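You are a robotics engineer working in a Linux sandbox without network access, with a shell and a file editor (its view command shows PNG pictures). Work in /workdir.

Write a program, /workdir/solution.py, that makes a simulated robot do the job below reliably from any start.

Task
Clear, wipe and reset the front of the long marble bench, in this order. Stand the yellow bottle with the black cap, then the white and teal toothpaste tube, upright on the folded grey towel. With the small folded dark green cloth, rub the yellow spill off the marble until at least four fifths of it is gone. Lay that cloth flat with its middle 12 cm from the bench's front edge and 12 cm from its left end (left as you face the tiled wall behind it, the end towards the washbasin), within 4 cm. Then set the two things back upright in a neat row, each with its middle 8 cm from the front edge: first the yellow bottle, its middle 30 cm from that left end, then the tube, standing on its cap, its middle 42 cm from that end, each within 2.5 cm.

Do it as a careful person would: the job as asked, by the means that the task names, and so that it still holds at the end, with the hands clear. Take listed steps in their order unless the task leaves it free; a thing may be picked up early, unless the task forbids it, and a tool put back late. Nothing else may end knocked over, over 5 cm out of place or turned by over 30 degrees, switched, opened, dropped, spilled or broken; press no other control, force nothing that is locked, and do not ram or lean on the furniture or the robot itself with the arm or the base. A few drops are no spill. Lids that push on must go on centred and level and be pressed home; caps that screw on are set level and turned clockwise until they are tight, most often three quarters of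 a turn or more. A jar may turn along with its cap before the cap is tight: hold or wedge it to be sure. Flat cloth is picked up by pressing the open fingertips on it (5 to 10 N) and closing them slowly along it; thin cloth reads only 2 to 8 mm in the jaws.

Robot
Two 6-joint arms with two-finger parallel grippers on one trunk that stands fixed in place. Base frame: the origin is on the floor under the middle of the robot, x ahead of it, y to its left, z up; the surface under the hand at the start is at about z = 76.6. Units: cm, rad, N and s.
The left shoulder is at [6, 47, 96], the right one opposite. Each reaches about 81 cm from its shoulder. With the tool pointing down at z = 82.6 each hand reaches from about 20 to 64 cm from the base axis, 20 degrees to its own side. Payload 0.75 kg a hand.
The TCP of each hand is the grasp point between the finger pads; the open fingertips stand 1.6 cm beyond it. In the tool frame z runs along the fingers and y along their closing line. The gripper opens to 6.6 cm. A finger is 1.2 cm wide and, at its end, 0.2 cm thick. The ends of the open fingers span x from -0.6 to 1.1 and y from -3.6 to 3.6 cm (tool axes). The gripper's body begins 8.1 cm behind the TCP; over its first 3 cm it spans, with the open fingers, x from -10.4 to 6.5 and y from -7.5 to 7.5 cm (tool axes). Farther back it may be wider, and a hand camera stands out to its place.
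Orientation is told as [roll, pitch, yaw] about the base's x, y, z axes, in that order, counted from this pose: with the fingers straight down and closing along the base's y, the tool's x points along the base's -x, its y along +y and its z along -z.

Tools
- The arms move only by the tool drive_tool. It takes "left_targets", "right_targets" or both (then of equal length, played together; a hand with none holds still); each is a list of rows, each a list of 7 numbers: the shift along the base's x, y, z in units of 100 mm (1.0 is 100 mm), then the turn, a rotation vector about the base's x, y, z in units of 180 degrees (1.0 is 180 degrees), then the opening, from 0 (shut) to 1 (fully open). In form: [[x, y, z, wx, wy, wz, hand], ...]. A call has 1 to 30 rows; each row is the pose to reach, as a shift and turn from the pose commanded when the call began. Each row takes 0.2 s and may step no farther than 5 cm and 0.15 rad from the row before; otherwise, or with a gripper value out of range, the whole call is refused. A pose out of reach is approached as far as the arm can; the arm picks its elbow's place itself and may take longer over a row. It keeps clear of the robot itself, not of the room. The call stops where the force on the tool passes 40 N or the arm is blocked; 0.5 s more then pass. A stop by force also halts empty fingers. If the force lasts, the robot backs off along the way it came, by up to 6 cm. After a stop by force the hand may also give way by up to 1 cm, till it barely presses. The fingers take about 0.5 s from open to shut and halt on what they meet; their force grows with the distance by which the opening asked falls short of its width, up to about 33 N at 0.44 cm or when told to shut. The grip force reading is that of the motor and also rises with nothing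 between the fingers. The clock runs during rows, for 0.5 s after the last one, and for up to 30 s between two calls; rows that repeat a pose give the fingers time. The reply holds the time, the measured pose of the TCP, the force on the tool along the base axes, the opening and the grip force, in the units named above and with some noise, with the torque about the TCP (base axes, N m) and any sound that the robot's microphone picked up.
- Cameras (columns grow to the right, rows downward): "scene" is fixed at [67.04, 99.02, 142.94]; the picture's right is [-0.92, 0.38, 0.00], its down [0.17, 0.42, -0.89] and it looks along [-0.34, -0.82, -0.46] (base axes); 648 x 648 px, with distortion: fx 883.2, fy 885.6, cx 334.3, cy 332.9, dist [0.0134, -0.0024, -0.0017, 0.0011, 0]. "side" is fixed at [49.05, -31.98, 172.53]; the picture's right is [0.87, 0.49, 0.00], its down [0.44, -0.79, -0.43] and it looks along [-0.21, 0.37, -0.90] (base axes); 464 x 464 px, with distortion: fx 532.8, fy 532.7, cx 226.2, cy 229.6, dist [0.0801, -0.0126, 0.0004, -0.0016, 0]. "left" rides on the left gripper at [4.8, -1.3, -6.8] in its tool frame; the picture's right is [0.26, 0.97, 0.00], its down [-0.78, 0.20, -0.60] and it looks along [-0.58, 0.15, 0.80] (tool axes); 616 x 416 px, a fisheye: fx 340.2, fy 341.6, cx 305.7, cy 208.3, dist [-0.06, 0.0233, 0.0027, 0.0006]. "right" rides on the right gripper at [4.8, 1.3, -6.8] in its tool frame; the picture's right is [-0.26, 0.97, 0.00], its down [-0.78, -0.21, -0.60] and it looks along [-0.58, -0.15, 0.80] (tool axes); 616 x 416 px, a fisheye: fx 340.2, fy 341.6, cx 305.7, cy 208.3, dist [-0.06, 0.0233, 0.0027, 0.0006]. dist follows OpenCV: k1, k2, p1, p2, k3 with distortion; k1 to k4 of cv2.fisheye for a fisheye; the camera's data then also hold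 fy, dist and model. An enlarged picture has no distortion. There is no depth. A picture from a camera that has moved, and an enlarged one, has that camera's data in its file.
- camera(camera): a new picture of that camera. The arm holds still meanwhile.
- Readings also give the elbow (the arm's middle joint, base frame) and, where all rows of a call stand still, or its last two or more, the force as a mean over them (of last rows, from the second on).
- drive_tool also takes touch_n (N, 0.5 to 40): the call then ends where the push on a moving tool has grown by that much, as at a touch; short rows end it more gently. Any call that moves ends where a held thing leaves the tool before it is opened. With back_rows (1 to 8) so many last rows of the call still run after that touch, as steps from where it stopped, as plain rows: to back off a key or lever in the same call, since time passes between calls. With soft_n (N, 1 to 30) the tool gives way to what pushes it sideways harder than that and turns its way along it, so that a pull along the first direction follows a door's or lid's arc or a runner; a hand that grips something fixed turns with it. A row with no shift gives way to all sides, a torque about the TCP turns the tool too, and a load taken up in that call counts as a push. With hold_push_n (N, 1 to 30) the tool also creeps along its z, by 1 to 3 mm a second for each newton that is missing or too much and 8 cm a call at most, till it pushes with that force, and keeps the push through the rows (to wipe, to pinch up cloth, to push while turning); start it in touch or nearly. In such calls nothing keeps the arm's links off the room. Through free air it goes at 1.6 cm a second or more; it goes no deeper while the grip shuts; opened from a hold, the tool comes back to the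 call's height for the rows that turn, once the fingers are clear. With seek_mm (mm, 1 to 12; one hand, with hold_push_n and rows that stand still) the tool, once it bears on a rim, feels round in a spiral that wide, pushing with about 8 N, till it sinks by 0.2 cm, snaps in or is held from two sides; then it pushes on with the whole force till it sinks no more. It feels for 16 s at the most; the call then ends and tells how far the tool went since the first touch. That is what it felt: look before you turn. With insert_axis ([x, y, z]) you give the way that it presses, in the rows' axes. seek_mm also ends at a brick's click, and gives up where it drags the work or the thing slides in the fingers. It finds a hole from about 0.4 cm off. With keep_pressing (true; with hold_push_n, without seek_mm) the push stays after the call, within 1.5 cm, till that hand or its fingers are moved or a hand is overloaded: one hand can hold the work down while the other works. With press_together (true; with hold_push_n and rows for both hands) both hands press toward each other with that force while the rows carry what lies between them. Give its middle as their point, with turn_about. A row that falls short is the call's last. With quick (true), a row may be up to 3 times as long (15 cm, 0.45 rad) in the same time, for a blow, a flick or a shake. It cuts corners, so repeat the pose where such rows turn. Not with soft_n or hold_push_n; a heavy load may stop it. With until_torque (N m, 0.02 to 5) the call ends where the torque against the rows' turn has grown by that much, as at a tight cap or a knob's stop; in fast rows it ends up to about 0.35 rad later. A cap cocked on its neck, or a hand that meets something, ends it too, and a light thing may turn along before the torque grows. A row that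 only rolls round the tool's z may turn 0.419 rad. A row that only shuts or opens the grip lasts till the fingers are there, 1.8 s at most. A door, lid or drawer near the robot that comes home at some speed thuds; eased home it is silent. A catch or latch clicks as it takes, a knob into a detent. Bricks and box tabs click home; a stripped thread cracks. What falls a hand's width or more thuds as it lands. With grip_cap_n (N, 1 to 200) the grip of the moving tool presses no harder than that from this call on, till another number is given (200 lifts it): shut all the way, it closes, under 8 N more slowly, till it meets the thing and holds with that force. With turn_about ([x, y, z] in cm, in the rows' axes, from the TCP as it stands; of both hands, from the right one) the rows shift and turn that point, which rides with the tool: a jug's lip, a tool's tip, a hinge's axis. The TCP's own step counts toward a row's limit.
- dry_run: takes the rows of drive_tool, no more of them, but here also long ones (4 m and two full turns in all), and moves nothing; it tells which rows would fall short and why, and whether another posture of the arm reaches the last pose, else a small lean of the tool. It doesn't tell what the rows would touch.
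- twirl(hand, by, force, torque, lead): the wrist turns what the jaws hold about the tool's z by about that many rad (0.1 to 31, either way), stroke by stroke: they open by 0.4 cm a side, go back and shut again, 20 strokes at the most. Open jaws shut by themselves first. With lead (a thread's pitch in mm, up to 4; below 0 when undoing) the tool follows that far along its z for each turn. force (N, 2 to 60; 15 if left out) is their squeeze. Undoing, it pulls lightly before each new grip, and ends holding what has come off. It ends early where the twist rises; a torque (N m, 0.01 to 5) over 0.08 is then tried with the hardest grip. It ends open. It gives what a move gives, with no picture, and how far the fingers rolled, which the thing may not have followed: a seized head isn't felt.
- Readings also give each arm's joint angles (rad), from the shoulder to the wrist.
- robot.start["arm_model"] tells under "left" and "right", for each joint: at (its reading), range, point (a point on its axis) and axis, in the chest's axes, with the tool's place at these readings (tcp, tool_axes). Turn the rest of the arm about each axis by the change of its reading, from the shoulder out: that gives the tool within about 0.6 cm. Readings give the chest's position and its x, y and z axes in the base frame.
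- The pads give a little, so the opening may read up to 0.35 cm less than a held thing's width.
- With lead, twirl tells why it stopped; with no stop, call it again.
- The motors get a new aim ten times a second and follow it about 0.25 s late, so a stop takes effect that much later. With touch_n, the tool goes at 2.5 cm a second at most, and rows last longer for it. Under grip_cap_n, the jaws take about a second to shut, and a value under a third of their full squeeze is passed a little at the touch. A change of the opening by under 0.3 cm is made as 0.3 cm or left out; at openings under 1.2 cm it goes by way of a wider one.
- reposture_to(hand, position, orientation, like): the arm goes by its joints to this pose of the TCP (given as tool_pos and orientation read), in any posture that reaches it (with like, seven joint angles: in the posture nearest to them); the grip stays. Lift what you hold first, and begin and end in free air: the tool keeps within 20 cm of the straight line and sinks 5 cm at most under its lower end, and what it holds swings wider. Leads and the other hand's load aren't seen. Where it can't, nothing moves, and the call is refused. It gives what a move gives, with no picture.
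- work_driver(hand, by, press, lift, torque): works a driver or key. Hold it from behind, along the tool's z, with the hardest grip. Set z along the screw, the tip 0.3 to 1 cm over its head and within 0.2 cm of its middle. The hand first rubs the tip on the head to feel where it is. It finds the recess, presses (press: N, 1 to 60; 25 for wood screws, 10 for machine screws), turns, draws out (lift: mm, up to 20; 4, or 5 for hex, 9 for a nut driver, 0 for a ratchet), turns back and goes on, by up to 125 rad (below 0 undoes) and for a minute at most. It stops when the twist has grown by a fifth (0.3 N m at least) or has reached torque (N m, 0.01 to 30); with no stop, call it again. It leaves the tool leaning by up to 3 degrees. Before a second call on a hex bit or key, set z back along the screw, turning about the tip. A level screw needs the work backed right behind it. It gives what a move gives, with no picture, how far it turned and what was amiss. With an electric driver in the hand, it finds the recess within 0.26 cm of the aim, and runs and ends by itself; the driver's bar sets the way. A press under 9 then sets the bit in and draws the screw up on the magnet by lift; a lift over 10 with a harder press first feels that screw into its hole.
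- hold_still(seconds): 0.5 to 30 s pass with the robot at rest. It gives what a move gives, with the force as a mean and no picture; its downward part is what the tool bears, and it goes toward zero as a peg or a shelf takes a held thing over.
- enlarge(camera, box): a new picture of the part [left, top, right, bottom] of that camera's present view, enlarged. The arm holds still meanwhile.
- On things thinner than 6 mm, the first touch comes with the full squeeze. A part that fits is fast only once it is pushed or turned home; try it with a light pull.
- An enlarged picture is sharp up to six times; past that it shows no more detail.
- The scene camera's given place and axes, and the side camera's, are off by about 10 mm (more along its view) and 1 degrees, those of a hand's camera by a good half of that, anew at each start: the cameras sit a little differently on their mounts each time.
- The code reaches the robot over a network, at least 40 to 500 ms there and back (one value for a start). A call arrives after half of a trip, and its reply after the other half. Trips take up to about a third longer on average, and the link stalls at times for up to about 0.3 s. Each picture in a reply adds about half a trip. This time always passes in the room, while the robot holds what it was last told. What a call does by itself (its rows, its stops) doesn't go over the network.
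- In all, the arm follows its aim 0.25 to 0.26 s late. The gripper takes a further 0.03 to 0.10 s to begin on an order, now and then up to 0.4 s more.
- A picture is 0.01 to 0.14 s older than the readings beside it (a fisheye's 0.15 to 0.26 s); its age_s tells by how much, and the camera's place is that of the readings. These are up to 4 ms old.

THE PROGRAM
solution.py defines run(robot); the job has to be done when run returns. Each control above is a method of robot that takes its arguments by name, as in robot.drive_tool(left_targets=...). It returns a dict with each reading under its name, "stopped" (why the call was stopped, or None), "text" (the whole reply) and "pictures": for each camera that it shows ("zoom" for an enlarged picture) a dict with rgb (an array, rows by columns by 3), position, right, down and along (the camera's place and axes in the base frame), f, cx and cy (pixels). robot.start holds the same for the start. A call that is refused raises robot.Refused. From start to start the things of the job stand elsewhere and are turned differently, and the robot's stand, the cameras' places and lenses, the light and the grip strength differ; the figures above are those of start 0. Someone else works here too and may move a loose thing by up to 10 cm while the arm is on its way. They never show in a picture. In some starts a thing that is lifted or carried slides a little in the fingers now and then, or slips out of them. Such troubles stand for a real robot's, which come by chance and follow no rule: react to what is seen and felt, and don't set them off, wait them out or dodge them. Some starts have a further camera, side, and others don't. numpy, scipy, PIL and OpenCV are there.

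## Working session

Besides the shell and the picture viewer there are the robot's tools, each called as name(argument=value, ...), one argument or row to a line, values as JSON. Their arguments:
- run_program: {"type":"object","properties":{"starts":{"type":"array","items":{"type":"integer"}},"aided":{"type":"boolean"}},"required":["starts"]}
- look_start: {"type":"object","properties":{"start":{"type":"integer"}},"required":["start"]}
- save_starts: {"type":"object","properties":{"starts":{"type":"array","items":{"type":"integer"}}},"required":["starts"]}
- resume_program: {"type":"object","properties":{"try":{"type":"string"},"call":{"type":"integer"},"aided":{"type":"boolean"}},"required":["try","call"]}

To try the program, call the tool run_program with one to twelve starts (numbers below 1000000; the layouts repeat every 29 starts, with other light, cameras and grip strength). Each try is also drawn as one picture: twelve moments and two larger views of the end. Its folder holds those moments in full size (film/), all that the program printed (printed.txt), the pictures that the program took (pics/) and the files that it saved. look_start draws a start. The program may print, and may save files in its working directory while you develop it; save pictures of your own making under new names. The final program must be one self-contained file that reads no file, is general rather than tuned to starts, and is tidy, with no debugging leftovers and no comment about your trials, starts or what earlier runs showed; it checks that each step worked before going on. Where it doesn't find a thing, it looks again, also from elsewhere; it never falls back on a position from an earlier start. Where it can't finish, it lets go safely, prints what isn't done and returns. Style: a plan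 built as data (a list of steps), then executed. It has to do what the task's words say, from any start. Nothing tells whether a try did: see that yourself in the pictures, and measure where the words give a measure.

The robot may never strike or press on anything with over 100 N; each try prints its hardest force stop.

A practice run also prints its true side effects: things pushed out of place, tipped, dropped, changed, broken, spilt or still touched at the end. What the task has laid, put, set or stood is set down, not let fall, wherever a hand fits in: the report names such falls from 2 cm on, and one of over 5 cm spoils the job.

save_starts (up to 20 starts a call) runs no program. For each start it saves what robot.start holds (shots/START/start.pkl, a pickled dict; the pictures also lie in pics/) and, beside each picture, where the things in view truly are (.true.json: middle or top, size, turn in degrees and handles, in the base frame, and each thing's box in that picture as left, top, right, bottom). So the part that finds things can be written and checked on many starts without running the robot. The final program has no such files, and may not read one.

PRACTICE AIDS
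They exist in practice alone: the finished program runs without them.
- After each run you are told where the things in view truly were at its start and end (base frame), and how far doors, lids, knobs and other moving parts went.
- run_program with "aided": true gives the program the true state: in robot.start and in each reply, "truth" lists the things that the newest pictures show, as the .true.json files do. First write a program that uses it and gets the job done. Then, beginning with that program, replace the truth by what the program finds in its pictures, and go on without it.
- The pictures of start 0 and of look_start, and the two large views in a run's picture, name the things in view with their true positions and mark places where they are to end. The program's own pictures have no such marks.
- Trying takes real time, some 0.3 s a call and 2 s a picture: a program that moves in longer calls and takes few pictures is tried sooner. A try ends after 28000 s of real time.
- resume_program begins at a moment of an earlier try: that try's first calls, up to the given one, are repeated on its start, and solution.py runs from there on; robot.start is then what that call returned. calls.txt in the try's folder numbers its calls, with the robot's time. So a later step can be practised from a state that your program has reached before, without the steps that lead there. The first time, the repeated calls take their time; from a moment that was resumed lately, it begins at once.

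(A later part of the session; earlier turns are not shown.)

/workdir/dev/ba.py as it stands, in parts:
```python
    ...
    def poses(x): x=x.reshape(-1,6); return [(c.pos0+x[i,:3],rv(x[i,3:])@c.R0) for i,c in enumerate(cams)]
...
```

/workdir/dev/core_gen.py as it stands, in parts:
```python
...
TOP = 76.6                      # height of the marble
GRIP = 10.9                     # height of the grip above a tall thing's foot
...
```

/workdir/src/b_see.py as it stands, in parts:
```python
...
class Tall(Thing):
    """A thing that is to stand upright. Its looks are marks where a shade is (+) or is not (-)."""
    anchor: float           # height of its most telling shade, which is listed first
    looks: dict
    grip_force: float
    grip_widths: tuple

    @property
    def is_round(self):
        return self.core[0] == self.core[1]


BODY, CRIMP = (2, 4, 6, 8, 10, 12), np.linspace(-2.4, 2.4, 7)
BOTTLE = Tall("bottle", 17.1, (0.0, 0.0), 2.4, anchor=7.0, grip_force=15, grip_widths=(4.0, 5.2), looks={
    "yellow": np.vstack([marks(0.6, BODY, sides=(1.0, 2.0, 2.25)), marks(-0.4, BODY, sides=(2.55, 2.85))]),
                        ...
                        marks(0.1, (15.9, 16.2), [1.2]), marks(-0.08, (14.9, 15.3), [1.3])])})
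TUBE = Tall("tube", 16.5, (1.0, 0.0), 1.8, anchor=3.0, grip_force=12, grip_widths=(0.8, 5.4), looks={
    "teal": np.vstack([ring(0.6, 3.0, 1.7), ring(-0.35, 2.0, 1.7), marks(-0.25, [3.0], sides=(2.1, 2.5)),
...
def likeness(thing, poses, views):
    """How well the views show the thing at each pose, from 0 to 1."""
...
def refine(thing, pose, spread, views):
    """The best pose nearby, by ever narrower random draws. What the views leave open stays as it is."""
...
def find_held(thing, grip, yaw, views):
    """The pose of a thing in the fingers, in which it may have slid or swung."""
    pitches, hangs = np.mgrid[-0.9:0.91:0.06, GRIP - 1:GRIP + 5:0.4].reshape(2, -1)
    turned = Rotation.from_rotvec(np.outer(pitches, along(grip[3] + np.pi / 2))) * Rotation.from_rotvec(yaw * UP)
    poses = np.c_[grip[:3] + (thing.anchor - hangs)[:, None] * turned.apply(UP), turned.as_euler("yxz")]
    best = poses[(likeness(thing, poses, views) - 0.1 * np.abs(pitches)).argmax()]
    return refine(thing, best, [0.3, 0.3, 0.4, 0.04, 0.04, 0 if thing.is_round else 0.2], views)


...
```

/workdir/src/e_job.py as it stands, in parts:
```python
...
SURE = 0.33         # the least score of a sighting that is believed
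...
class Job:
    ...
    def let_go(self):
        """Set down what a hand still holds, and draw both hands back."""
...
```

```bash
cd /workdir && cat src/e_job.py
```

```text
# ----------------------------------------------------------------- the job

SURVEY = {      # x, y, z, heading, lean
    "right": [(28, -32, 112, 0.0, -0.17), (30, -30, 102, 0.9, 0.17), (32, -14, 102, 0.9, 0.52),
              (32, -2, 103, 1.2, 0.35), (36, -15, 106, 1.9, 0.0), (30, -12, 108, -0.3, 0.0),
              (42, -25, 103, 1.2, -0.17), (26, -20, 102, 0.3, 0.35), (30, -18, 110, 0.9, -0.17),
              (28, -38, 108, 0.5, 0.0)],
    "left": [(26, 30, 112, 0.0, -0.17), (30, 24, 103, -0.9, 0.17), (32, 14, 102, -0.9, 0.52),
             (32, 2, 103, -1.2, 0.35), (38, 24, 106, -1.9, 0.0), (30, 10, 108, 0.3, 0.0),
             (42, 25, 103, -1.2, -0.17), (26, 20, 102, -0.3, 0.35), (30, 18, 110, -0.9, -0.17),
             (28, 36, 108, -0.5, 0.0)]}
OVERVIEW = {"right": [(26, -28, 112, 0.0, -0.1), (28, -22, 108, 0.7, 0.0), (28, -8, 108, 0.7, 0.0)],
            "left": [(26, 28, 112, 0.0, -0.1), (28, 22, 108, -0.7, 0.0), (28, 8, 108, -0.7, 0.0)]}
PLACES = {CLOTH: (12, 12), BOTTLE: (8, 30), TUBE: (8, 42)}      # from the front edge and the left end
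TOLERANCES = {CLOTH: 4.0, BOTTLE: 2.5, TUBE: 2.5}
STROKES = [(0, -9), (0, 14), (-3, 14), (-3, -9), (1, -9), (1, 14), (-1, -9), (-1, 18)]     # deeper, leftward
ATTEMPTS = 6        # at each step
LEGS = 6            # times that a thing may be taken up in one attempt
SURE = 0.33         # the least score of a sighting that is believed
PRESS = 0.022       # how far the soft arm is sent beyond the cloth's top, for each cm of reach


class Job:
    """The steps of the job, and what is known of the bench."""

    def __init__(self, robot):
        self.rig = Rig(robot)
        self.corner, self.scene = None, {}
        self.stain, self.first_stain = np.zeros(GRID.shape[:2], bool), None

    # Looking

    def tour(self, poses):
        views = []
        for hand in poses:
            self.rig.make_way_for(hand)
            for pose in np.array(poses[hand], float):
                self.rig.travel(hand, pose)
                views.append(self.rig.look(hand))
        return views

    def look_at(self, points):
        """Views of some points by both hands, each from two sides."""
        return self.tour({hand: [plan_look(arm, points, [PARK[OTHER[hand]]], swing) for swing in (-0.45, 0.45)]
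                          for hand, arm in self.rig.arms.items()})

    def glance(self):
        """Views by both hands from where they are."""
        return [self.rig.look(hand) for hand in HANDS]

    def recognise(self, thing, views):
        where = find_tall(thing, views) if isinstance(thing, Tall) else find_flat(thing, views, self.corner)
        told(self, thing, where, "found")  #DBG
        if where.score > SURE:
            self.scene[thing] = where
        return where.score > SURE

    def locate(self, thing):
        """Find a thing anew: where it was last seen, or else anywhere on the bench."""
        views = []
        if thing in self.scene:
            views = self.look_at(outline(thing, self.scene[thing]))
            if self.recognise(thing, views):
                return
        if not self.recognise(thing, views + self.tour(OVERVIEW)):
            raise Trouble(f"the {thing.name} is nowhere to be seen")

    def take_stock(self, views):
        """Find all things; look closer at those that are in doubt or lie on their side."""
        for thing in [thing for thing in THINGS if not self.recognise(thing, views) or self.scene[thing].lies]:
            self.locate(thing)

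    def confirm(self, thing):
        """Check that a tall thing is where it is thought to be, and that the other has not been moved."""
        views = self.glance()
        for tall in (BOTTLE, TUBE):
            known = self.scene[tall]
            where = find_near(tall, known, views)
            told(self, tall, where, "confirm" if tall is thing else "  other")  #DBG
            if tall is thing and where.score > SURE and apart(grip_point(where), grip_point(known)) < 2.0:
                self.scene[tall] = where
            elif tall is thing or (where.score > SURE + 0.1 and apart(where.foot, known.foot) > 2.5):
                raise Trouble(f"the {tall.name} is not where it was")

    def others(self, thing):
        return {other: where for other, where in self.scene.items() if other is not thing}

    def on_bench(self, depth, from_end):
        return self.corner.point(depth, -from_end, 0)

    def measure_stain(self, views):
        """The spill's area on the front of the bench. What is out of sight counts as it was."""
        depth, side, _ = np.moveaxis(self.corner.local(GRID), -1, 0)
        free = (inset(self.corner, GRID) > 1.0) & (depth < 28) & (side > -58) & (gap(self.scene, GRID) > 1.5)
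        stained, unseen = find_yellow(views, free)
        self.stain = stained | (self.stain & unseen)
        note("spill", round(self.stain.sum() * CELL ** 2, 1), GRID[self.stain].mean(0) if self.stain.any() else 0, "unseen", round((self.stain & unseen).sum() * CELL ** 2, 1))  #DBG
        return self.stain.sum() * CELL ** 2

    def survey(self):
        """Calibrate the arms, then find the bench's corner and all things."""
        views = self.glance() + self.tour(SURVEY)
        miss, shared = calibrate(self.rig.arms, views)
        note("calibration", miss, shared)  #DBG
        if miss > 0.008 or shared < 300:
            raise Trouble("the hands' views do not agree")
        for arm in self.rig.arms.values():
            mask_fingers(arm, views)
        corner = find_corner(views)
        told(self, None, corner, "corner")  #DBG
        if corner.score < SURE:
            raise Trouble("the bench's corner is not seen")
        self.corner = corner
        self.take_stock(views)
        self.measure_stain(views)

    # Moving the tall things

    def free_spots(self, thing, spacing):
        """Places on the marble where a thing can wait, and how roomy they are, up to 1."""
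        step = round(spacing / CELL)
        spots = GRID[::step, ::step].reshape(-1, 3)
        room = np.minimum(gap(self.others(thing), spots) - thing.radius, inset(self.corner, spots) - 2.5)
        if self.stain.any():
            room = np.minimum(room, apart(spots[:, None], GRID[self.stain][::7]).min(1) - thing.radius + 2.0)
        usable = (room > 2.5) & (self.corner.local(spots)[:, 0] < 26)
        return spots[usable], room[usable].clip(max=4.0) / 4

    def relays(self, thing, picks, goal):
        """Legs that end at a spot from which the other hand can bring the thing to its goal."""
        others, arms = self.others(thing), self.rig.arms
        finals = {hand: rate_grips(arm, goal, others)[1].max(-1) for hand, arm in arms.items()}
        for spot, room in zip(*self.free_spots(thing, 2.0)):
            if max(apart(spot, arm.shoulder) for arm in arms.values()) > 72:
                continue
            rated = {hand: rate_grips(arm, spot, others) for hand, arm in arms.items()}
            way = apart(spot, self.scene[thing].foot) + apart(spot, goal)
            for hand in HANDS:
                pick, put, merit = pair_grips(picks[hand], rated[hand])
                onward = np.minimum(rated[OTHER[hand]][1].max(-1), finals[OTHER[hand]]).max()
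                yield hand, pick, put, min(merit, onward, 2.0) * room * np.exp(-way / 100)

    def plan_leg(self, thing, goal):
        """The hand, pick, put and path that bring a standing thing to its goal, or nearer to it."""
        where, others = self.scene[thing], self.others(thing)
        yaw = None if thing.is_round else where.yaw
        picks = {hand: rate_grips(arm, where.foot, others, yaw) for hand, arm in self.rig.arms.items()}
        legs = [(hand, *pair_grips(picks[hand], rate_grips(arm, goal, others)))
                for hand, arm in self.rig.arms.items()]
        if max(leg[-1] for leg in legs) < 0.6:
            legs += self.relays(thing, picks, goal)
        legs = [(hand, pick, put, *plan_carry(self.rig.arms[hand], thing, pick, put, others, self.corner), merit)
                for hand, pick, put, merit in sorted(legs, key=lambda leg: -leg[-1])[:12] if merit > 0]
        legs = [leg for leg in legs if leg[3] is not None]
        if not legs:
            raise Trouble(f"no hand can bring the {thing.name} to its place")
        leg = max(legs, key=lambda leg: leg[4] + 3 * np.log(leg[5]))
        note("leg", thing.name, leg[0], leg[1], leg[2], np.array(leg[4:]))  #DBG
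        return leg[:4]

    def post_watcher(self, hand, path):
        """Place the other hand so that its camera sees what this one takes along a path."""
        ends = np.array([end[:3] + height * UP for end in path[[0, -1]] for height in (-GRIP, -3, 5)])
        watch = plan_look(self.rig.arms[OTHER[hand]], at_height(ends, ends[:, 2].clip(TOP)), path)
        if apart(self.rig.pose(hand), watch) < 26:
            self.rig.make_way_for(OTHER[hand])
        self.rig.travel(OTHER[hand], watch)

    def pick_up(self, hand, thing, pick):
        """Look again from just above, go in along the fingers and grip. Returns the pose of the grip."""
        self.rig.travel(hand, stand_off(pick))
        self.rig.follow(hand, [drawn_back(pick, 10.0)], 1.5)
        self.confirm(thing)
        pick = hand_pose(grip_point(self.scene[thing]), *pick[3:])
        self.rig.follow(hand, [drawn_back(pick, 7.0), pick], 1.2, stretch=3)
        self.rig.settle(hand, pick)
        self.rig.grip(hand, thing.grip_force)
        self.check_hold(hand, thing)
        return self.rig.pose(hand)

    def check_hold(self, hand, thing):
        held(self, hand, thing)  #DBG
        if not thing.grip_widths[0] < self.rig.width(hand) < thing.grip_widths[1]:
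            raise Trouble(f"the {thing.name} is not properly in the fingers")

    def held_yaw(self, hand):
        """The jaws turn a flat thing along them, unless they hold it by its edges."""
        return self.rig.pose(hand)[3] + (self.rig.width(hand) > 3.6) * np.pi / 2

    def see_held(self, hand, thing, views):
        """How far a held thing has slid down in the fingers, and how far its top has swung forward."""
        self.check_hold(hand, thing)
        pose = self.rig.pose(hand)
        where = find_held(thing, pose, self.held_yaw(hand), views)
        told(self, thing, where, "in hand")  #DBG
        if where.score < SURE:
            return 0.0, 0.0
        return where.local(pose[:3])[2] - GRIP, np.arcsin(where.axes[:, 2] @ along(pose[3]))

    def set_down(self, hand, thing, put, views):
        """Bring a held thing upright, lower it until it stands, let go and check it."""
        for _ in range(4):
            slid, swung = self.see_held(hand, thing, views)
            if abs(swung) < 0.1:
                break
            put = hand_pose(put[:3], put[3], self.rig.pose(hand)[4] + swung)
            self.rig.settle(hand, shifted(put, (slid + LIFT) * UP), 1.0)
            views = self.glance()
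        above = shifted(put, (slid + 1.3) * UP)
        self.rig.follow(hand, [above], 1.0)
        self.rig.settle(hand, above, 0.5)
        self.rig.lower_to_touch(hand, put[2] + slid)
        held(self, hand, thing)  #DBG
        pose = self.rig.pose(hand)
        level = TOP + TOWEL.height * (pose[2] - slid - GRIP > TOP + TOWEL.height / 2)
        self.scene[thing] = Sighting(at_height(pose, level), turn(self.held_yaw(hand) * UP))
        self.rig.release(hand)
        self.rig.withdraw(hand)
        self.confirm(thing)

    def carry(self, thing, goal):
        """One leg of a standing thing's way to its goal."""
        hand, pick, put, path = self.plan_leg(thing, goal)
        self.post_watcher(hand, shifted(path, -LIFT * UP))
        pick = self.pick_up(hand, thing, pick)
        path[0, :2] = pick[:2]
        self.rig.follow(hand, [shifted(path[0], 0.8 * UP)], 1.0)
        self.rig.settle(hand, path[0], 1.0)
        views = self.glance()
        slid, _ = self.see_held(hand, thing, views)
        if slid > 1.6:
            print(f"The {thing.name} has slid in the fingers; it is set down for a new grip.")
            self.set_down(hand, thing, pick, views)
            return
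        path = shifted(path, max(slid, 0.0) * UP)
        self.rig.follow(hand, path[1:], 1.6, stretch=6)
        views = self.glance()
        if put[2] > TOP + GRIP + 1 and not is_covered(put, TOWEL, [views[HANDS.index(OTHER[hand])]]):
            self.rig.follow(hand, path[::-1], 1.6, stretch=6)
            self.set_down(hand, thing, pick, self.glance())
            raise Trouble("the towel is not where it was")
        self.set_down(hand, thing, put, views)

    def raise_up(self, thing):
        """Stand a fallen thing up on free marble, or first lay it so that this can be done."""
        spots = self.free_spots(thing, 3.0)[0]
        ways = [(*way, hand) for hand, arm in self.rig.arms.items()
                for way in plan_raising(arm, thing, self.scene[thing], spots, self.others(thing))]
        if not ways:
            raise Trouble(f"no hand can take up the fallen {thing.name}")
        _, path, stands, hand = max(ways, key=lambda way: way[0])
        note("raise", hand, stands, path[0], path[-1], len(ways), _)  #DBG
        self.post_watcher(hand, path)
        self.pick_up(hand, thing, path[0])
        self.rig.follow(hand, path[1:-1], 1.4, stretch=6)
        if stands:
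            self.set_down(hand, thing, path[-1], self.glance())
        else:
            self.rig.lower_to_touch(hand, path[-1, 2])
            self.let_go()
            self.locate(thing)

    def bring(self, thing, goal, is_there):
        for _ in range(LEGS):
            if is_there(self.scene[thing]):
                return
            if self.scene[thing].lies:
                self.raise_up(thing)
            else:
                self.carry(thing, goal)
        if not is_there(self.scene[thing]):
            raise Trouble(f"the {thing.name} has not come to its place")

    def stand_on_towel(self, *things):
        """Each takes one half of the towel: the free one, or the one farther from the other thing."""
        towel = self.scene[TOWEL]
        halves = [towel.point(x, 0, TOWEL.height) for x in (-5.5, 5.5)]
        for thing in things:
            other = self.scene[TUBE if thing is BOTTLE else BOTTLE]
            self.bring(thing, max(halves, key=lambda spot: apart(spot, other.foot)), lambda where: (
                not where.lies and where.foot[2] > TOP + 1 and side_gap(TOWEL, towel, where.foot) < -2.5))

    def stand_in_row(self, *things, share=0.62):
        """Set things at their places, to within a share of the tolerance."""
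        for thing in things:
            goal, within = self.on_bench(*PLACES[thing]), share * TOLERANCES[thing]
            self.bring(thing, goal, lambda where: not where.lies and np.linalg.norm(where.foot - goal) < within)

    # Working with the cloth

    def cloth_room(self, middles):
        """How far the cloth keeps from other things and the edges with its middle at these places."""
        cloth = self.scene[CLOTH]
        points = middles[..., None, :] + outline(CLOTH, cloth) - cloth.foot
        return np.minimum(gap(self.others(CLOTH), points), inset(self.corner, points) + 1.0).min(-1)

    def slide_cloth(self, stops):
        """Press the open fingertips on the cloth and slide it so that its middle passes these stops."""
        cloth, others = self.scene[CLOTH], self.others(CLOTH)
        first = max(detours(cloth.foot, stops[0]),
                    key=lambda way: self.cloth_room(way).clip(max=2.0).sum() - 2.1 * len(way))
        middles = np.vstack([first, filled_in(stops)[1:]])
        options = []
        for hand, arm in self.rig.arms.items():
            toward = along(arm.heading_to(cloth.foot))
            for off_middle in (0.0, 2.0, 4.0):
                for swing in np.arange(-0.9, 1.0, 0.3):
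                    tips = middles + CLOTH.height * UP - off_middle * toward
                    poses = pressing_poses(arm, tips, arm.heading_to(cloth.foot) + swing)
                    way = np.vstack([drawn_back(poses[0], 10.0), poses, drawn_back(poses[-1], 10.0)])
                    tall = {thing: where for thing, where in others.items() if isinstance(thing, Tall)}
                    merit = min(arm.slack(way).min().clip(max=1.0) * 3, hand_gap(tall, way).min() - 1.0, 3.0)
                    options.append((merit * np.exp(-0.2 * off_middle - 0.2 * swing ** 2), hand, poses))
        merit, hand, poses = max(options, key=lambda option: option[0])
        note("slide", hand, round(merit, 2), poses[0], np.array(stops)[:, :2].round(1).tolist())  #DBG
        if merit <= 0:
            raise Trouble("no hand can slide the cloth there")
        above = shifted(poses[0], 0.8 * UP)
        self.rig.make_way_for(hand)
        self.rig.travel(hand, stand_off(above))
        self.rig.follow(hand, [drawn_back(above, 7.0)], 1.5)
        seen = find_flat(CLOTH, [self.rig.look(hand)], self.corner)
        told(self, CLOTH, seen, "confirm")  #DBG
        if seen.score < SURE or apart(seen.foot, cloth.foot) > 2.5:
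            raise Trouble("the cloth is not where it was")
        self.rig.follow(hand, [above], 1.5)
        self.rig.settle(hand, above, 0.4)
        pressed = shifted(poses, -PRESS * apart(poses[0], self.rig.arms[hand].shoulder) * UP)
        self.rig.follow(hand, [self.rig.pose(hand), pressed[0]], 0.6, blind=True)
        note("pressed", self.rig.pose(hand) - poses[0], self.rig.reading[hand + "_wrist_force"])  #DBG
        self.rig.follow(hand, pressed, 1.6, blind=True)
        note("slid", self.rig.pose(hand) - poses[-1], self.rig.reading[hand + "_wrist_force"])  #DBG
        self.rig.follow(hand, [pressed[-1], shifted(poses[-1], 5.0 * UP)], 1.2, blind=True)
        self.rig.withdraw(hand)
        self.scene[CLOTH] = Sighting(middles[-1], cloth.axes)

    def inspect_stain(self, places):
        """Look at the cloth and at these places on the marble. Returns the spill's area."""
        views = self.look_at(np.vstack([outline(CLOTH, self.scene[CLOTH]), places]))
        if not self.recognise(CLOTH, views):
            self.locate(CLOTH)
        return self.measure_stain(views)

    def strokes(self):
        """To and fro along the bench, well past the spill, since the cloth's edge pushes some ahead."""
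        depth, side, _ = self.corner.local(GRID[self.stain].mean(0))
        stops = []
        for deeper, leftward in STROKES:
            way = filled_in([self.corner.point(max(depth, 12), side, 0),
                             self.corner.point(max(depth + deeper, 9), min(side + leftward, -12), 0)], 0.5)
            stops.append(way[max(np.cumprod(self.cloth_room(way) > 2.0).sum() - 1, 0)])
        return stops

    def wipe(self):
        self.stand_on_towel(BOTTLE, TUBE)
        left = self.inspect_stain(GRID[self.stain][::60])
        if self.first_stain is None:
            if left < 10:
                raise Trouble("the spill is not seen")
            self.first_stain = left
        for _ in range(3):
            if left > 0.08 * self.first_stain:
                stops = self.strokes()
                self.slide_cloth(stops)
                left = self.inspect_stain(filled_in(stops, 8.0))
        if left > 0.15 * self.first_stain:
            raise Trouble("too much of the spill is left")

    def lay_cloth(self, share=0.55):
        goal, within = self.on_bench(*PLACES[CLOTH]), share * TOLERANCES[CLOTH]
        for _ in range(3):
            if apart(self.scene[CLOTH].foot, goal) > within:
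                self.slide_cloth([goal])
                self.locate(CLOTH)
        if apart(self.scene[CLOTH].foot, goal) > within:
            raise Trouble("the cloth is not at its place")

    # Between the steps

    def let_go(self):
        """Set down what a hand still holds, and draw both hands back."""
        for hand in HANDS:
            if self.rig.loaded[hand]:
                self.rig.lower_to_touch(hand)
            if self.rig.opening[hand] < 1.0:
                self.rig.release(hand)
            self.rig.withdraw(hand)

    def look_over(self):
        self.let_go()
        if self.corner is not None:
            self.take_stock(self.tour(OVERVIEW))

    def check_all(self):
        self.look_over()
        self.lay_cloth(share=0.85)
        self.stand_in_row(BOTTLE, TUBE, share=0.85)

    def park(self):
        self.let_go()
        for hand in HANDS:
            self.rig.travel(hand, PARK[hand])


PLAN = [        # a step names all that has to hold after it, and does what of that is missing
    ("survey the bench", Job.survey, ()),
    ("stand the bottle on the towel", Job.stand_on_towel, (BOTTLE,)),
    ("stand the tube on the towel", Job.stand_on_towel, (BOTTLE, TUBE)),
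    ("rub the spill off", Job.wipe, ()),
    ("lay the cloth at the left end", Job.lay_cloth, ()),
    ("set the bottle back", Job.stand_in_row, (BOTTLE,)),
    ("set the tube back", Job.stand_in_row, (BOTTLE, TUBE)),
    ("check the result", Job.check_all, ()),
    ("take the hands away", Job.park, ()),
]


def carry_out(job, name, action, arguments, attempts):
    """Do one step; after any trouble, look the bench over and try again."""
    for attempt in range(attempts):
        try:
            if attempt:
                job.look_over()
            action(job, *arguments)
            return True
        except Trouble as trouble:
            print(f"Trying to {name}: {trouble}.")
    return False


def run(robot):
    job = Job(robot)
    for index, step in enumerate(PLAN):
        note("=====", step[0])  #DBG
        if not carry_out(job, *step, ATTEMPTS):
            carry_out(job, *PLAN[-1], 1)
            print("Not done:", "; ".join(name for name, _, _ in PLAN[index:-1] or [step]) + ".")
            return
    print("The job is done.")
```

```bash
cd /workdir && cat src/z_dbg.py && cat build.sh && cat dev/sum.sh && cat dev/t21.py && cat dev/t23.py && cat dev/off.py
```

```text
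import pickle, builtins, traceback, time
np.set_printoptions(precision=2, suppress=True, linewidth=190)
NAMES = {'bottle': 'hand wash bottle', 'tube': 'toothpaste tube', 'towel': 'folded hand towel', 'cloth': 'folded cleaning cloth'}
_out = open('out.txt', 'w')
class Log:
    def __init__(s, robot):
        s._r = robot; s.log = [('start', {}, robot.start)]; s.start = robot.start; s.Refused = robot.Refused; s.T = {}; s.t = 0; s.upd(robot.start)
    def upd(s, o):
        s.t = o.get('t', s.t)
        for t in o.get('truth', []):
            old = s.T.get(t['name']); s.T[t['name']] = (len(s.log) - 1, t)
            if old and 'centre' in t and 'cap' not in t['name'] and 'left_tool_pos' in o:
                d = np.linalg.norm(np.array(t['centre']) - old[1]['centre']); near = min(np.linalg.norm(np.array(t['centre']) - o[h + '_tool_pos']) for h in HANDS)
                if d > 1.5 and near > 7: note('   MOVED', t['name'], old[0], old[1]['centre'], '->', t['centre'], 'tilt', t.get('tilt'), 'hands', o['left_tool_pos'], o['right_tool_pos'])
    def __getattr__(s, name):
        f = getattr(s._r, name)
        def g(**k):
            out = f(**k); s.log.append((name, k, out)); s.upd(out)
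            odd = [l for l in out.get('text', '').split('\n') if l and not l.startswith(('t:', 'left_', 'right_', 'chest', 'stops so far', 'left joints', 'right joints')) and name == 'drive_tool']
            if odd: note('   TEXT', odd)
            return out
        return g
def note(*a): builtins.print(f'[{len(LOG.log)-1} {LOG.t:.0f}s]', *a, file=_out); _out.flush()
def print(*a): note('PRINT', *a); builtins.print(*a)
def told(job, thing, where, tag):
    i, t = LOG.T.get(NAMES[thing.name] if thing else 'front of the bench', (0, None)); s = ''
    if t and thing:
        mid = where.point(0, 0, t['size'][2] / 2); s = f"| truth@{i} err {mid - t['centre']} yaw {t['yaw']} tilt {t['tilt']}"
    elif t: s = f"| err {where.foot[:2] - np.array(t['top'][:2]) - [-13, 67]}"
    note(tag, thing.name if thing else '', where.foot, f'yaw {np.degrees(where.yaw):.0f} tilt {np.degrees(where.tilt):.0f} s {where.score:.2f}', s)
def held(job, hand, thing):
    i, t = LOG.T.get(NAMES[thing.name], (0, None)); p = job.rig.pose(hand); s = ''
    if t:
        d = np.array(t['centre']) - p[:3]; s = f"| truth@{i} fwd/side/up {np.array([d @ along(p[3]), d @ along(p[3] + np.pi / 2), d[2]])} tilt {t['tilt']} foot {t['foot_top_z'][0]}"
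    note('held', thing.name, hand, p, 'w', job.rig.width(hand), s)
_run, _Job = run, Job.__init__
def _init(self, robot):
    global JOB
    JOB = self; _Job(self, robot)
Job.__init__ = _init
def run(robot):
    global LOG
    LOG = Log(robot); t0 = time.time()
    try: _run(LOG)
    except Exception: note(traceback.format_exc()); raise
    finally:
        import resource; note('real', time.time() - t0, 'cpu', time.process_time(), 'MB', resource.getrusage(0).ru_maxrss // 1024)
        pickle.dump(LOG.log, open('log.pkl', 'wb')); pickle.dump({'errors': {h: a.errors for h, a in JOB.rig.arms.items()}}, open('extra.pkl', 'wb'))
#!/bin/bash
cd /workdir
if [ "$1" = final ]; then cat src/[a-m]_*.py | grep -v '#DBG' > solution.py; else cat src/[a-m]_*.py src/z_dbg.py > solution.py; fi
python -m py_compile solution.py && wc -l solution.py
#!/bin/bash
# summary of runs
for r in "$@"; do echo "== $r $(tail -n1 $r/out.txt | cut -c1-90)"; grep -E "PRINT|MOVED|TEXT|Traceback|Error|raise" $r/out.txt | grep -v "job is done" | cut -c1-220
grep -E "\] held" $r/out.txt | grep truth | sed -E 's/.*held ([a-z])[a-z]+ .*up \[ *([-0-9.]+) +([-0-9.]+) +([-0-9.]+) *\] tilt ([0-9]+).*/\4 \5/' | awk '{if($1<m)m=$1; if($2>t)t=$2} END{printf "  hang %.1f tilt %d", m, t}'
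grep -E "\] down|   down" $r/out.txt | sed -E 's/.*, ([-0-9.]+)\]/\1/' | awk '{if($1>m)m=$1} END{printf " push %.0f", m}'
grep -E "\] confirm (bottle|tube)" $r/out.txt | sed -E 's/.* s ([0-9.]+).*/\1/' | sort -n | head -2 | tr '\n' ' ' | sed 's/^/ conf /'
grep "\] spill" $r/out.txt | awk '{printf " sp %s",$4}'; grep "calibration" $r/out.txt | awk '{printf " cal %.4f %s",$4,$5}'; echo; done
import sys; sys.path.insert(0,'/workdir/dev')
A=sys.argv[1:]; sys.argv=sys.argv[:1]
from t13 import *
rng=np.random.default_rng(int(A[0])); res=[]
for k in range(int(A[1])):
    try: j=mk(int(rng.integers(29)))
    except KeyError: continue
    th=(BOTTLE,TUBE)[k%2]; tw=j.scene[TOWEL]
    if th is TUBE: j.scene[BOTTLE]=Sighting(tw.point(5.5*rng.choice([-1,1]),0,5.5),np.eye(3))
    while True:
        yaw=rng.uniform(-np.pi,np.pi); onT=rng.random()<0.2 and th is BOTTLE
        mid=(tw.point(*rng.uniform(-3,3,2),5.5) if onT else j.on_bench(rng.uniform(4,28),rng.uniform(10,62)))+th.radius*UP
        ax=pose_axes(np.r_[0,0,0,0,np.pi/2,yaw]); w=Sighting(mid-8.5*ax[:,2],ax)
        if gap(j.others(th),outline(th,w)).min()>th.radius-0.1: break
    out=[]; t0=time.time(); m0=j.corner.local(mid)[:2].round(0); fw=np.degrees(np.arctan2(-ax[1,2],-ax[0,2]))
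    for step in range(3):
        j.scene[th]=w
        spots=j.free_spots(th,3.0)[0]
        ways=[(*way,h) for h,arm in j.rig.arms.items() for way in plan_raising(arm,th,w,spots,j.others(th))]
        if not ways: out.append('NONE'); break
        m,path,stands,h=max(ways,key=lambda x:x[0]); arm=j.rig.arms[h]; q=arm.home; bend=9
        for p in filled_in([PARK[h],stand_off(path[0]),*path,stand_off(path[-1]),PARK[h]],3):
            q2=arm.solve(p[:3],tool_axes(p),q)
            if q2 is None: bend=-9; break
            q=q2; bend=min(bend,q[4])
        out.append(f"{h[0]} {'UP' if stands else 'lay'} m{m:.2f} l{np.degrees(path[0,4]):.0f}>{np.degrees(path[-1,4]):.0f} b{bend:.2f}")
        R_=tool_axes(path[-1])@tool_axes(path[0]).T; w=Sighting(path[-1,:3]+R_@(w.foot-path[0,:3]),R_@w.axes)
        if stands: out.append('tilt%.0f'%np.degrees(w.tilt)); break
    print(th.name[0],'T' if onT else '',m0,'%.0f'%fw,*out,'%.0fs'%(time.time()-t0))
import sys,re; sys.path.insert(0,'dev')
from off import *
NAMES = {'bottle': 'hand wash bottle', 'tube': 'toothpaste tube'}
def fh(thing, grip, yaw, views, span):
    pitches, hangs = np.mgrid[-span:span+0.01:0.06, GRIP - 1:GRIP + 5:0.4].reshape(2, -1)
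    turned = Rotation.from_rotvec(np.outer(pitches, along(grip[3] + np.pi / 2))) * Rotation.from_rotvec(yaw * UP)
    poses = np.c_[grip[:3] + (thing.anchor - hangs)[:, None] * turned.apply(UP), turned.as_euler("yxz")]
    best = poses[(likeness(thing, poses, views) - 0.1 * np.abs(pitches)).argmax()]
    return refine(thing, best, [0.35, 0.35, 0.4, 0.025, 0.025, 0 if thing.is_round else 0.2], views)
R={'b':[],'t':[]}
for run in sys.argv[1:]:
    log,arms,views=loadrun(run); vs=views[22:]; T={}
    for a,b in zip(vs,vs[1:]):
        T.update(a.truth); T.update(b.truth)
        if b.i!=a.i+1 or min(a.width,b.width)>5.5: continue
        o=a if a.width<b.width else b
        thing=BOTTLE if o.width>4.2 else TUBE; t=T[NAMES[thing.name]]
        place,axes=o.arm.true_pose(o.joints); heading=np.arctan2(-axes[0,1],axes[1,1]); g=np.r_[place,heading,0]
        u,w=fh(thing,g,heading,[a,b],0),fh(thing,g,heading,[a,b],0.9)
        R[thing.name[0]].append((u.score,w.score-u.score,np.degrees(np.arcsin(w.axes[:,2]@along(heading))),u.foot[2]-t['foot_top_z'][0],t['tilt']))
for k,r in R.items():
    r=np.array(r); print(k,len(r),'min score',np.sort(r[:,0])[:4],'dz',np.percentile(r[:,3],[0,5,50,95,100])); print(r[np.argsort(-r[:,1])[:5]])
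import sys,os,pickle,time,json,glob
sys.path.insert(0,'/workdir/dev')
import numpy as np
np.set_printoptions(precision=2,suppress=True,linewidth=190)
_src=''.join(open(f).read() for f in sorted(glob.glob('/workdir/src/[a-m]_*.py')))
open('/workdir/dev/core_gen.py','w').write(_src)
from core_gen import *
import lib
View.project=lambda v,P: v.arm.lens.pixels((np.asarray(P,float)-v.place)@v.axes)
def loadrun(run,cal=True,ncal=None):
    log=pickle.load(open(run+'/log.pkl','rb')); st=log[0][2]
    arms={h:Arm(st,h) for h in HANDS}; views=[]
    if os.path.exists(run+'/err.pkl'):
        for h,e in pickle.load(open(run+'/err.pkl','rb')).items(): arms[h].errors=e
        cal=False
    elif os.path.exists(run+'/extra.pkl') and 'errors' in pickle.load(open(run+'/extra.pkl','rb')):
        for h,e in pickle.load(open(run+'/extra.pkl','rb'))['errors'].items(): arms[h].errors=e
        cal=False
    for i,(n,k,o) in enumerate(log):
        if 'left_tool_pos' in o: last=o
        for h,p in o.get('pictures',{}).items():
            if h in HANDS:
                v=View(p,arms[h],arms[h].read_joints(last)); v.i=i; v.width=last[h+'_width']; v.truth={t['name']:t for t in o.get('truth',[])}; views.append(v)
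    if cal:
        print(calibrate(arms,views[:ncal])); pickle.dump({h:arms[h].errors for h in HANDS},open(run+'/err.pkl','wb'))
        for v in views: v.update_pose()
    if len(views)>=22:
        for a in arms.values(): mask_fingers(a,views[:22])
    return log,arms,views
def truth(run): return lib.load(int(run.split('start')[-1].strip('/'))%29)[1]
def crop(v,P,half,out=300,draws=()):
    c=v.project(np.array(P,float)); s=out/(2*half)
    M=np.array([[s,0,out/2-s*c[0]],[0,s,out/2-s*c[1]]])
    im=cv2.warpAffine(v.rgb[:,:,::-1].copy(),M,(out,out),flags=cv2.INTER_CUBIC)
    for Q,col in draws:
        uv=v.project(Q)@M[:,:2].T+M[:,2]; cv2.polylines(im,[np.round(uv*16).astype(np.int32)],False,col,1,cv2.LINE_AA,4)
    return im
def mont(ims,cols,name='/workdir/dev/m.png'):
    ims=list(ims)
    while len(ims)%cols: ims.append(ims[0]*0)
    cv2.imwrite(name,np.vstack([np.hstack(ims[i:i+cols]) for i in range(0,len(ims),cols)]))
```

```bash
cd /workdir && ls runs | tail -30 && du -sh runs && nproc && free -g && cat dev/t13.py
```

```text
004_start2
004_start3
004_start4
004_start5
004_start7
005_start1
006_start1
007_start1
008_start1
009_start1
010_start1
010_start2
011_start1
011_start2
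012_start0
012_start3
012_start4
012_start5
012_start6
012_start7
012_start8
012_start9
013_start10
013_start11
013_start12
013_start13
013_start14
013_start4
013_start8
013_start9
2.3G	runs
2
               total        used        free      shared  buff/cache   available
Mem:               3           0           2           0           0           3
Swap:              0           0           0
# offline planning over all layouts with true places
import sys; sys.path.insert(0,'/workdir/dev')
from off import *
import core_gen as C
C.note=lambda *a: print('   ',*a) if V else None
V=len(sys.argv)>1
class R: pass
MASK={h:a.lens.unhidden for h,a in loadrun('/workdir/runs/004_start1')[1].items()}
def mk(s):
    st,T=lib.load(s)[:2]; r=R(); r.start=st; j=Job(r); F=T['front of the bench']['top']
    j.corner=Sighting(np.array([F[0]-13,F[1]+67,TOP]),np.eye(3))
    for th,n in zip(THINGS,('hand wash bottle','toothpaste tube','folded hand towel','folded cleaning cloth')):
        j.scene[th]=Sighting(at_height(T[n]['centre'],TOP),turn(np.radians(T[n]['yaw'])*UP))
    for h in HANDS: j.rig.arms[h].lens.unhidden=MASK[h]
    c=j.on_bench(14.3,29.5); j.stain=np.linalg.norm((GRID-c)[...,:2]/[5.7,4.5],axis=-1)<1
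    return j
def leg(j,th,goal):
    hand,pick,put,path=j.plan_leg(th,goal); arm=j.rig.arms[hand]
    q=arm.home; bend=elb=9
    for p in filled_in([PARK[hand],stand_off(pick),pick,*path,put,stand_off(put),PARK[hand]],3):
        q=arm.solve(p[:3],tool_axes(p),q); assert q is not None,p; bend=min(bend,q[4]); elb=min(elb,q[2])
    w=plan_look(j.rig.arms[OTHER[hand]],np.array([e[:3]+(z-GRIP)*UP for e in (pick,put) for z in (0,8,17)]),path)
    ask=np.degrees(abs(wrap(pick[3]-j.scene[th].yaw,np.pi)))
    j.scene[th]=Sighting(at_height(put,put[2]-GRIP),turn(put[3]*UP))
    return f"{th.name[0]}{hand[0]} l{np.degrees(pick[4]):.0f} {'' if th.is_round else 'a%.0f'%ask} to{j.corner.local(put[:3])[:2].round(0).astype(int)} z{path[:,2].max()-GRIP-TOP:.0f} g{hand_gap(j.others(th),path).min():.1f} b{bend:.2f} e{elb:.2f}"+(' NOWATCH' if w is None else ' w%.0f'%apart(w,put))
if __name__=='__main__':
  for s in ([int(a) for a in sys.argv[1:]] or range(29)):
    try: j=mk(s)
    except KeyError as e: print(s,'no truth',e); continue
    out=[]; t0=time.time()
    try:
        j.carry=lambda th,goal: out.append(leg(j,th,goal))
        j.stand_on_towel(BOTTLE,TUBE)
        j.scene[CLOTH].foot=j.on_bench(12,12); j.stain[:]=0
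        j.stand_in_row(BOTTLE,TUBE)
    except Trouble as e: out.append('TROUBLE '+str(e))
    import resource; print(s,' | '.join(out) if V or 'TROUBLE' in out[-1] else len(out),'%.0fs'%(time.time()-t0),resource.getrusage(0).ru_maxrss//1024,end='\n' if V else ' ; ')
```

```bash
cd /workdir && cp -r src old/src_013 && python - <<'E'
import re
def sub(f,a,b):
    s=open(f).read(); assert s.count(a)==1,(f,a,s.count(a)); open(f,'w').write(s.replace(a,b))
sub('src/b_see.py','''    looks: dict
    grip_force''','''    looks: dict
    faint: float            # the least score that is believed at a place where it is expected
    grip_force''')
sub('src/b_see.py','anchor=7.0, grip_force=15,','anchor=7.0, faint=0.3, grip_force=15,')
sub('src/b_see.py','anchor=3.0, grip_force=12,','anchor=3.0, faint=0.18, grip_force=12,')
sub('src/b_see.py','''    """The pose of a thing in the fingers, in which it may have slid or swung."""
    pitches, hangs = np.mgrid[-0.9:0.91:0.06, GRIP - 1:GRIP + 5:0.4].reshape(2, -1)
''','''    """The pose of a thing in the fingers: upright, unless it has clearly swung."""
    pitches, hangs = np.meshgrid(0.06 * np.arange(-15, 16), GRIP + np.arange(-1, 5, 0.4))
    pitches, hangs = pitches.ravel(), hangs.ravel()
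''')
sub('src/b_see.py','''    best = poses[(likeness(thing, poses, views) - 0.1 * np.abs(pitches)).argmax()]
    return refine(thing, best, [0.3, 0.3, 0.4, 0.04, 0.04, 0 if thing.is_round else 0.2], views)
''','''    scores, doubt = likeness(thing, poses, views), [0.35, 0.35, 0.4, 0.02, 0.02, 0 if thing.is_round else 0.2]
    upright, swung = (refine(thing, poses[(scores - cost * np.abs(pitches)).argmax()], doubt, views)
                      for cost in (100, 0.1))
    return swung if swung.score > upright.score + 0.08 else upright
''')
sub('src/e_job.py','if tall is thing and where.score > SURE and apart','if tall is thing and where.score > tall.faint and apart')
sub('src/e_job.py','''        if where.score < SURE:
            return 0.0, 0.0''','''        if where.score < thing.faint:
            return 0.0, 0.0''')
sub('src/e_job.py','''        self.corner, self.scene = None, {}
''','''        self.corner, self.scene = None, {}
        self.sides = itertools.cycle((0.0, 0.6, -0.6))      # from which to watch, changed after any trouble
        self.side = next(self.sides)
''')
sub('src/e_job.py','ends[:, 2].clip(TOP)), path)','ends[:, 2].clip(TOP)), path, self.side)')
sub('src/e_job.py','''        self.let_go()
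        if self.corner is not None:''','''        self.let_go()
        self.side = next(self.sides)
        if self.corner is not None:''')
E
./build.sh && python dev/t21.py 0 40
```

```text
1409 solution.py
b T [ 16. -69.] 7 NONE 0s
t  [ 25. -12.] -156 l UP m0.37 l-0>90 b0.92 tilt0 1s
b T [ 12. -61.] 173 NONE 0s
t  [  7. -45.] 62 r UP m0.46 l15>-75 b0.47 tilt0 1s
b  [ 28. -61.] 132 NONE 0s
t  [ 13. -17.] 144 l UP m0.61 l-0>90 b0.57 tilt0 0s
b  [ 19. -14.] -130 l UP m0.83 l15>-75 b1.09 tilt0 0s
t  [ 25. -13.] -167 l UP m0.37 l-15>-105 b-9.00 tilt0 0s
b  [  9. -15.] -71 l UP m1.18 l15>-75 b0.46 tilt0 0s
t  [ 16. -32.] 69 r lay m0.05 l25>25 b0.68 l UP m0.13 l30>120 b-9.00 tilt0 2s
b  [ 26. -60.] -49 r UP m0.40 l-15>75 b0.97 tilt0 1s
t  [ 27. -18.] -139 l UP m0.53 l0>-90 b1.04 tilt0 0s
b  [ 16. -22.] -130 l UP m1.00 l-15>75 b1.06 tilt0 1s
t  [ 17. -33.] -118 NONE 0s
b T [ 15. -68.] -115 NONE 0s
t  [ 24. -13.] -116 l UP m0.26 l0>-90 b1.08 tilt0 0s
b  [ 17. -23.] 65 l UP m0.60 l0>-90 b1.00 tilt0 0s
t  [  7. -25.] -130 l UP m2.14 l45>-45 b1.15 tilt0 1s
b T [ 12. -65.] -145 NONE 0s
t  [ 24. -11.] -154 l UP m0.41 l-15>-105 b-9.00 tilt0 0s
b T [  9. -63.] -110 NONE 0s
t  [ 20. -47.] -1 NONE 0s
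b T [ 14. -67.] 118 NONE 0s
t  [  4. -50.] -97 r UP m0.56 l-15>75 b0.84 tilt0 1s
b  [  9. -45.] 122 NONE 0s
t  [ 27. -14.] 118 l UP m0.35 l15>105 b0.75 tilt0 0s
b  [  8. -30.] 90 l UP m0.13 l-30>-120 b-9.00 tilt0 0s
t  [ 18. -20.] -166 l UP m0.59 l-0>90 b0.91 tilt0 0s
b  [ 28. -51.] 47 r UP m0.25 l15>-75 b0.72 tilt0 0s
t  [  6. -47.] 62 r UP m0.43 l0>-90 b0.81 tilt0 1s
b T [ 15. -60.] -143 NONE 0s
t  [ 28. -61.] -146 r UP m0.27 l15>105 b-9.00 tilt0 0s
b  [  6. -35.] -56 NONE 0s
t  [ 21. -27.] -126 NONE 0s
b T [ 14. -65.] -110 NONE 0s
t  [ 17. -22.] -132 l UP m1.00 l15>-75 b1.08 tilt0 1s
t  [ 20. -42.] 167 NONE 0s
b  [  8. -41.] -93 NONE 0s
t  [  6. -11.] 82 l UP m1.87 l-35>55 b0.90 tilt0 1s
```

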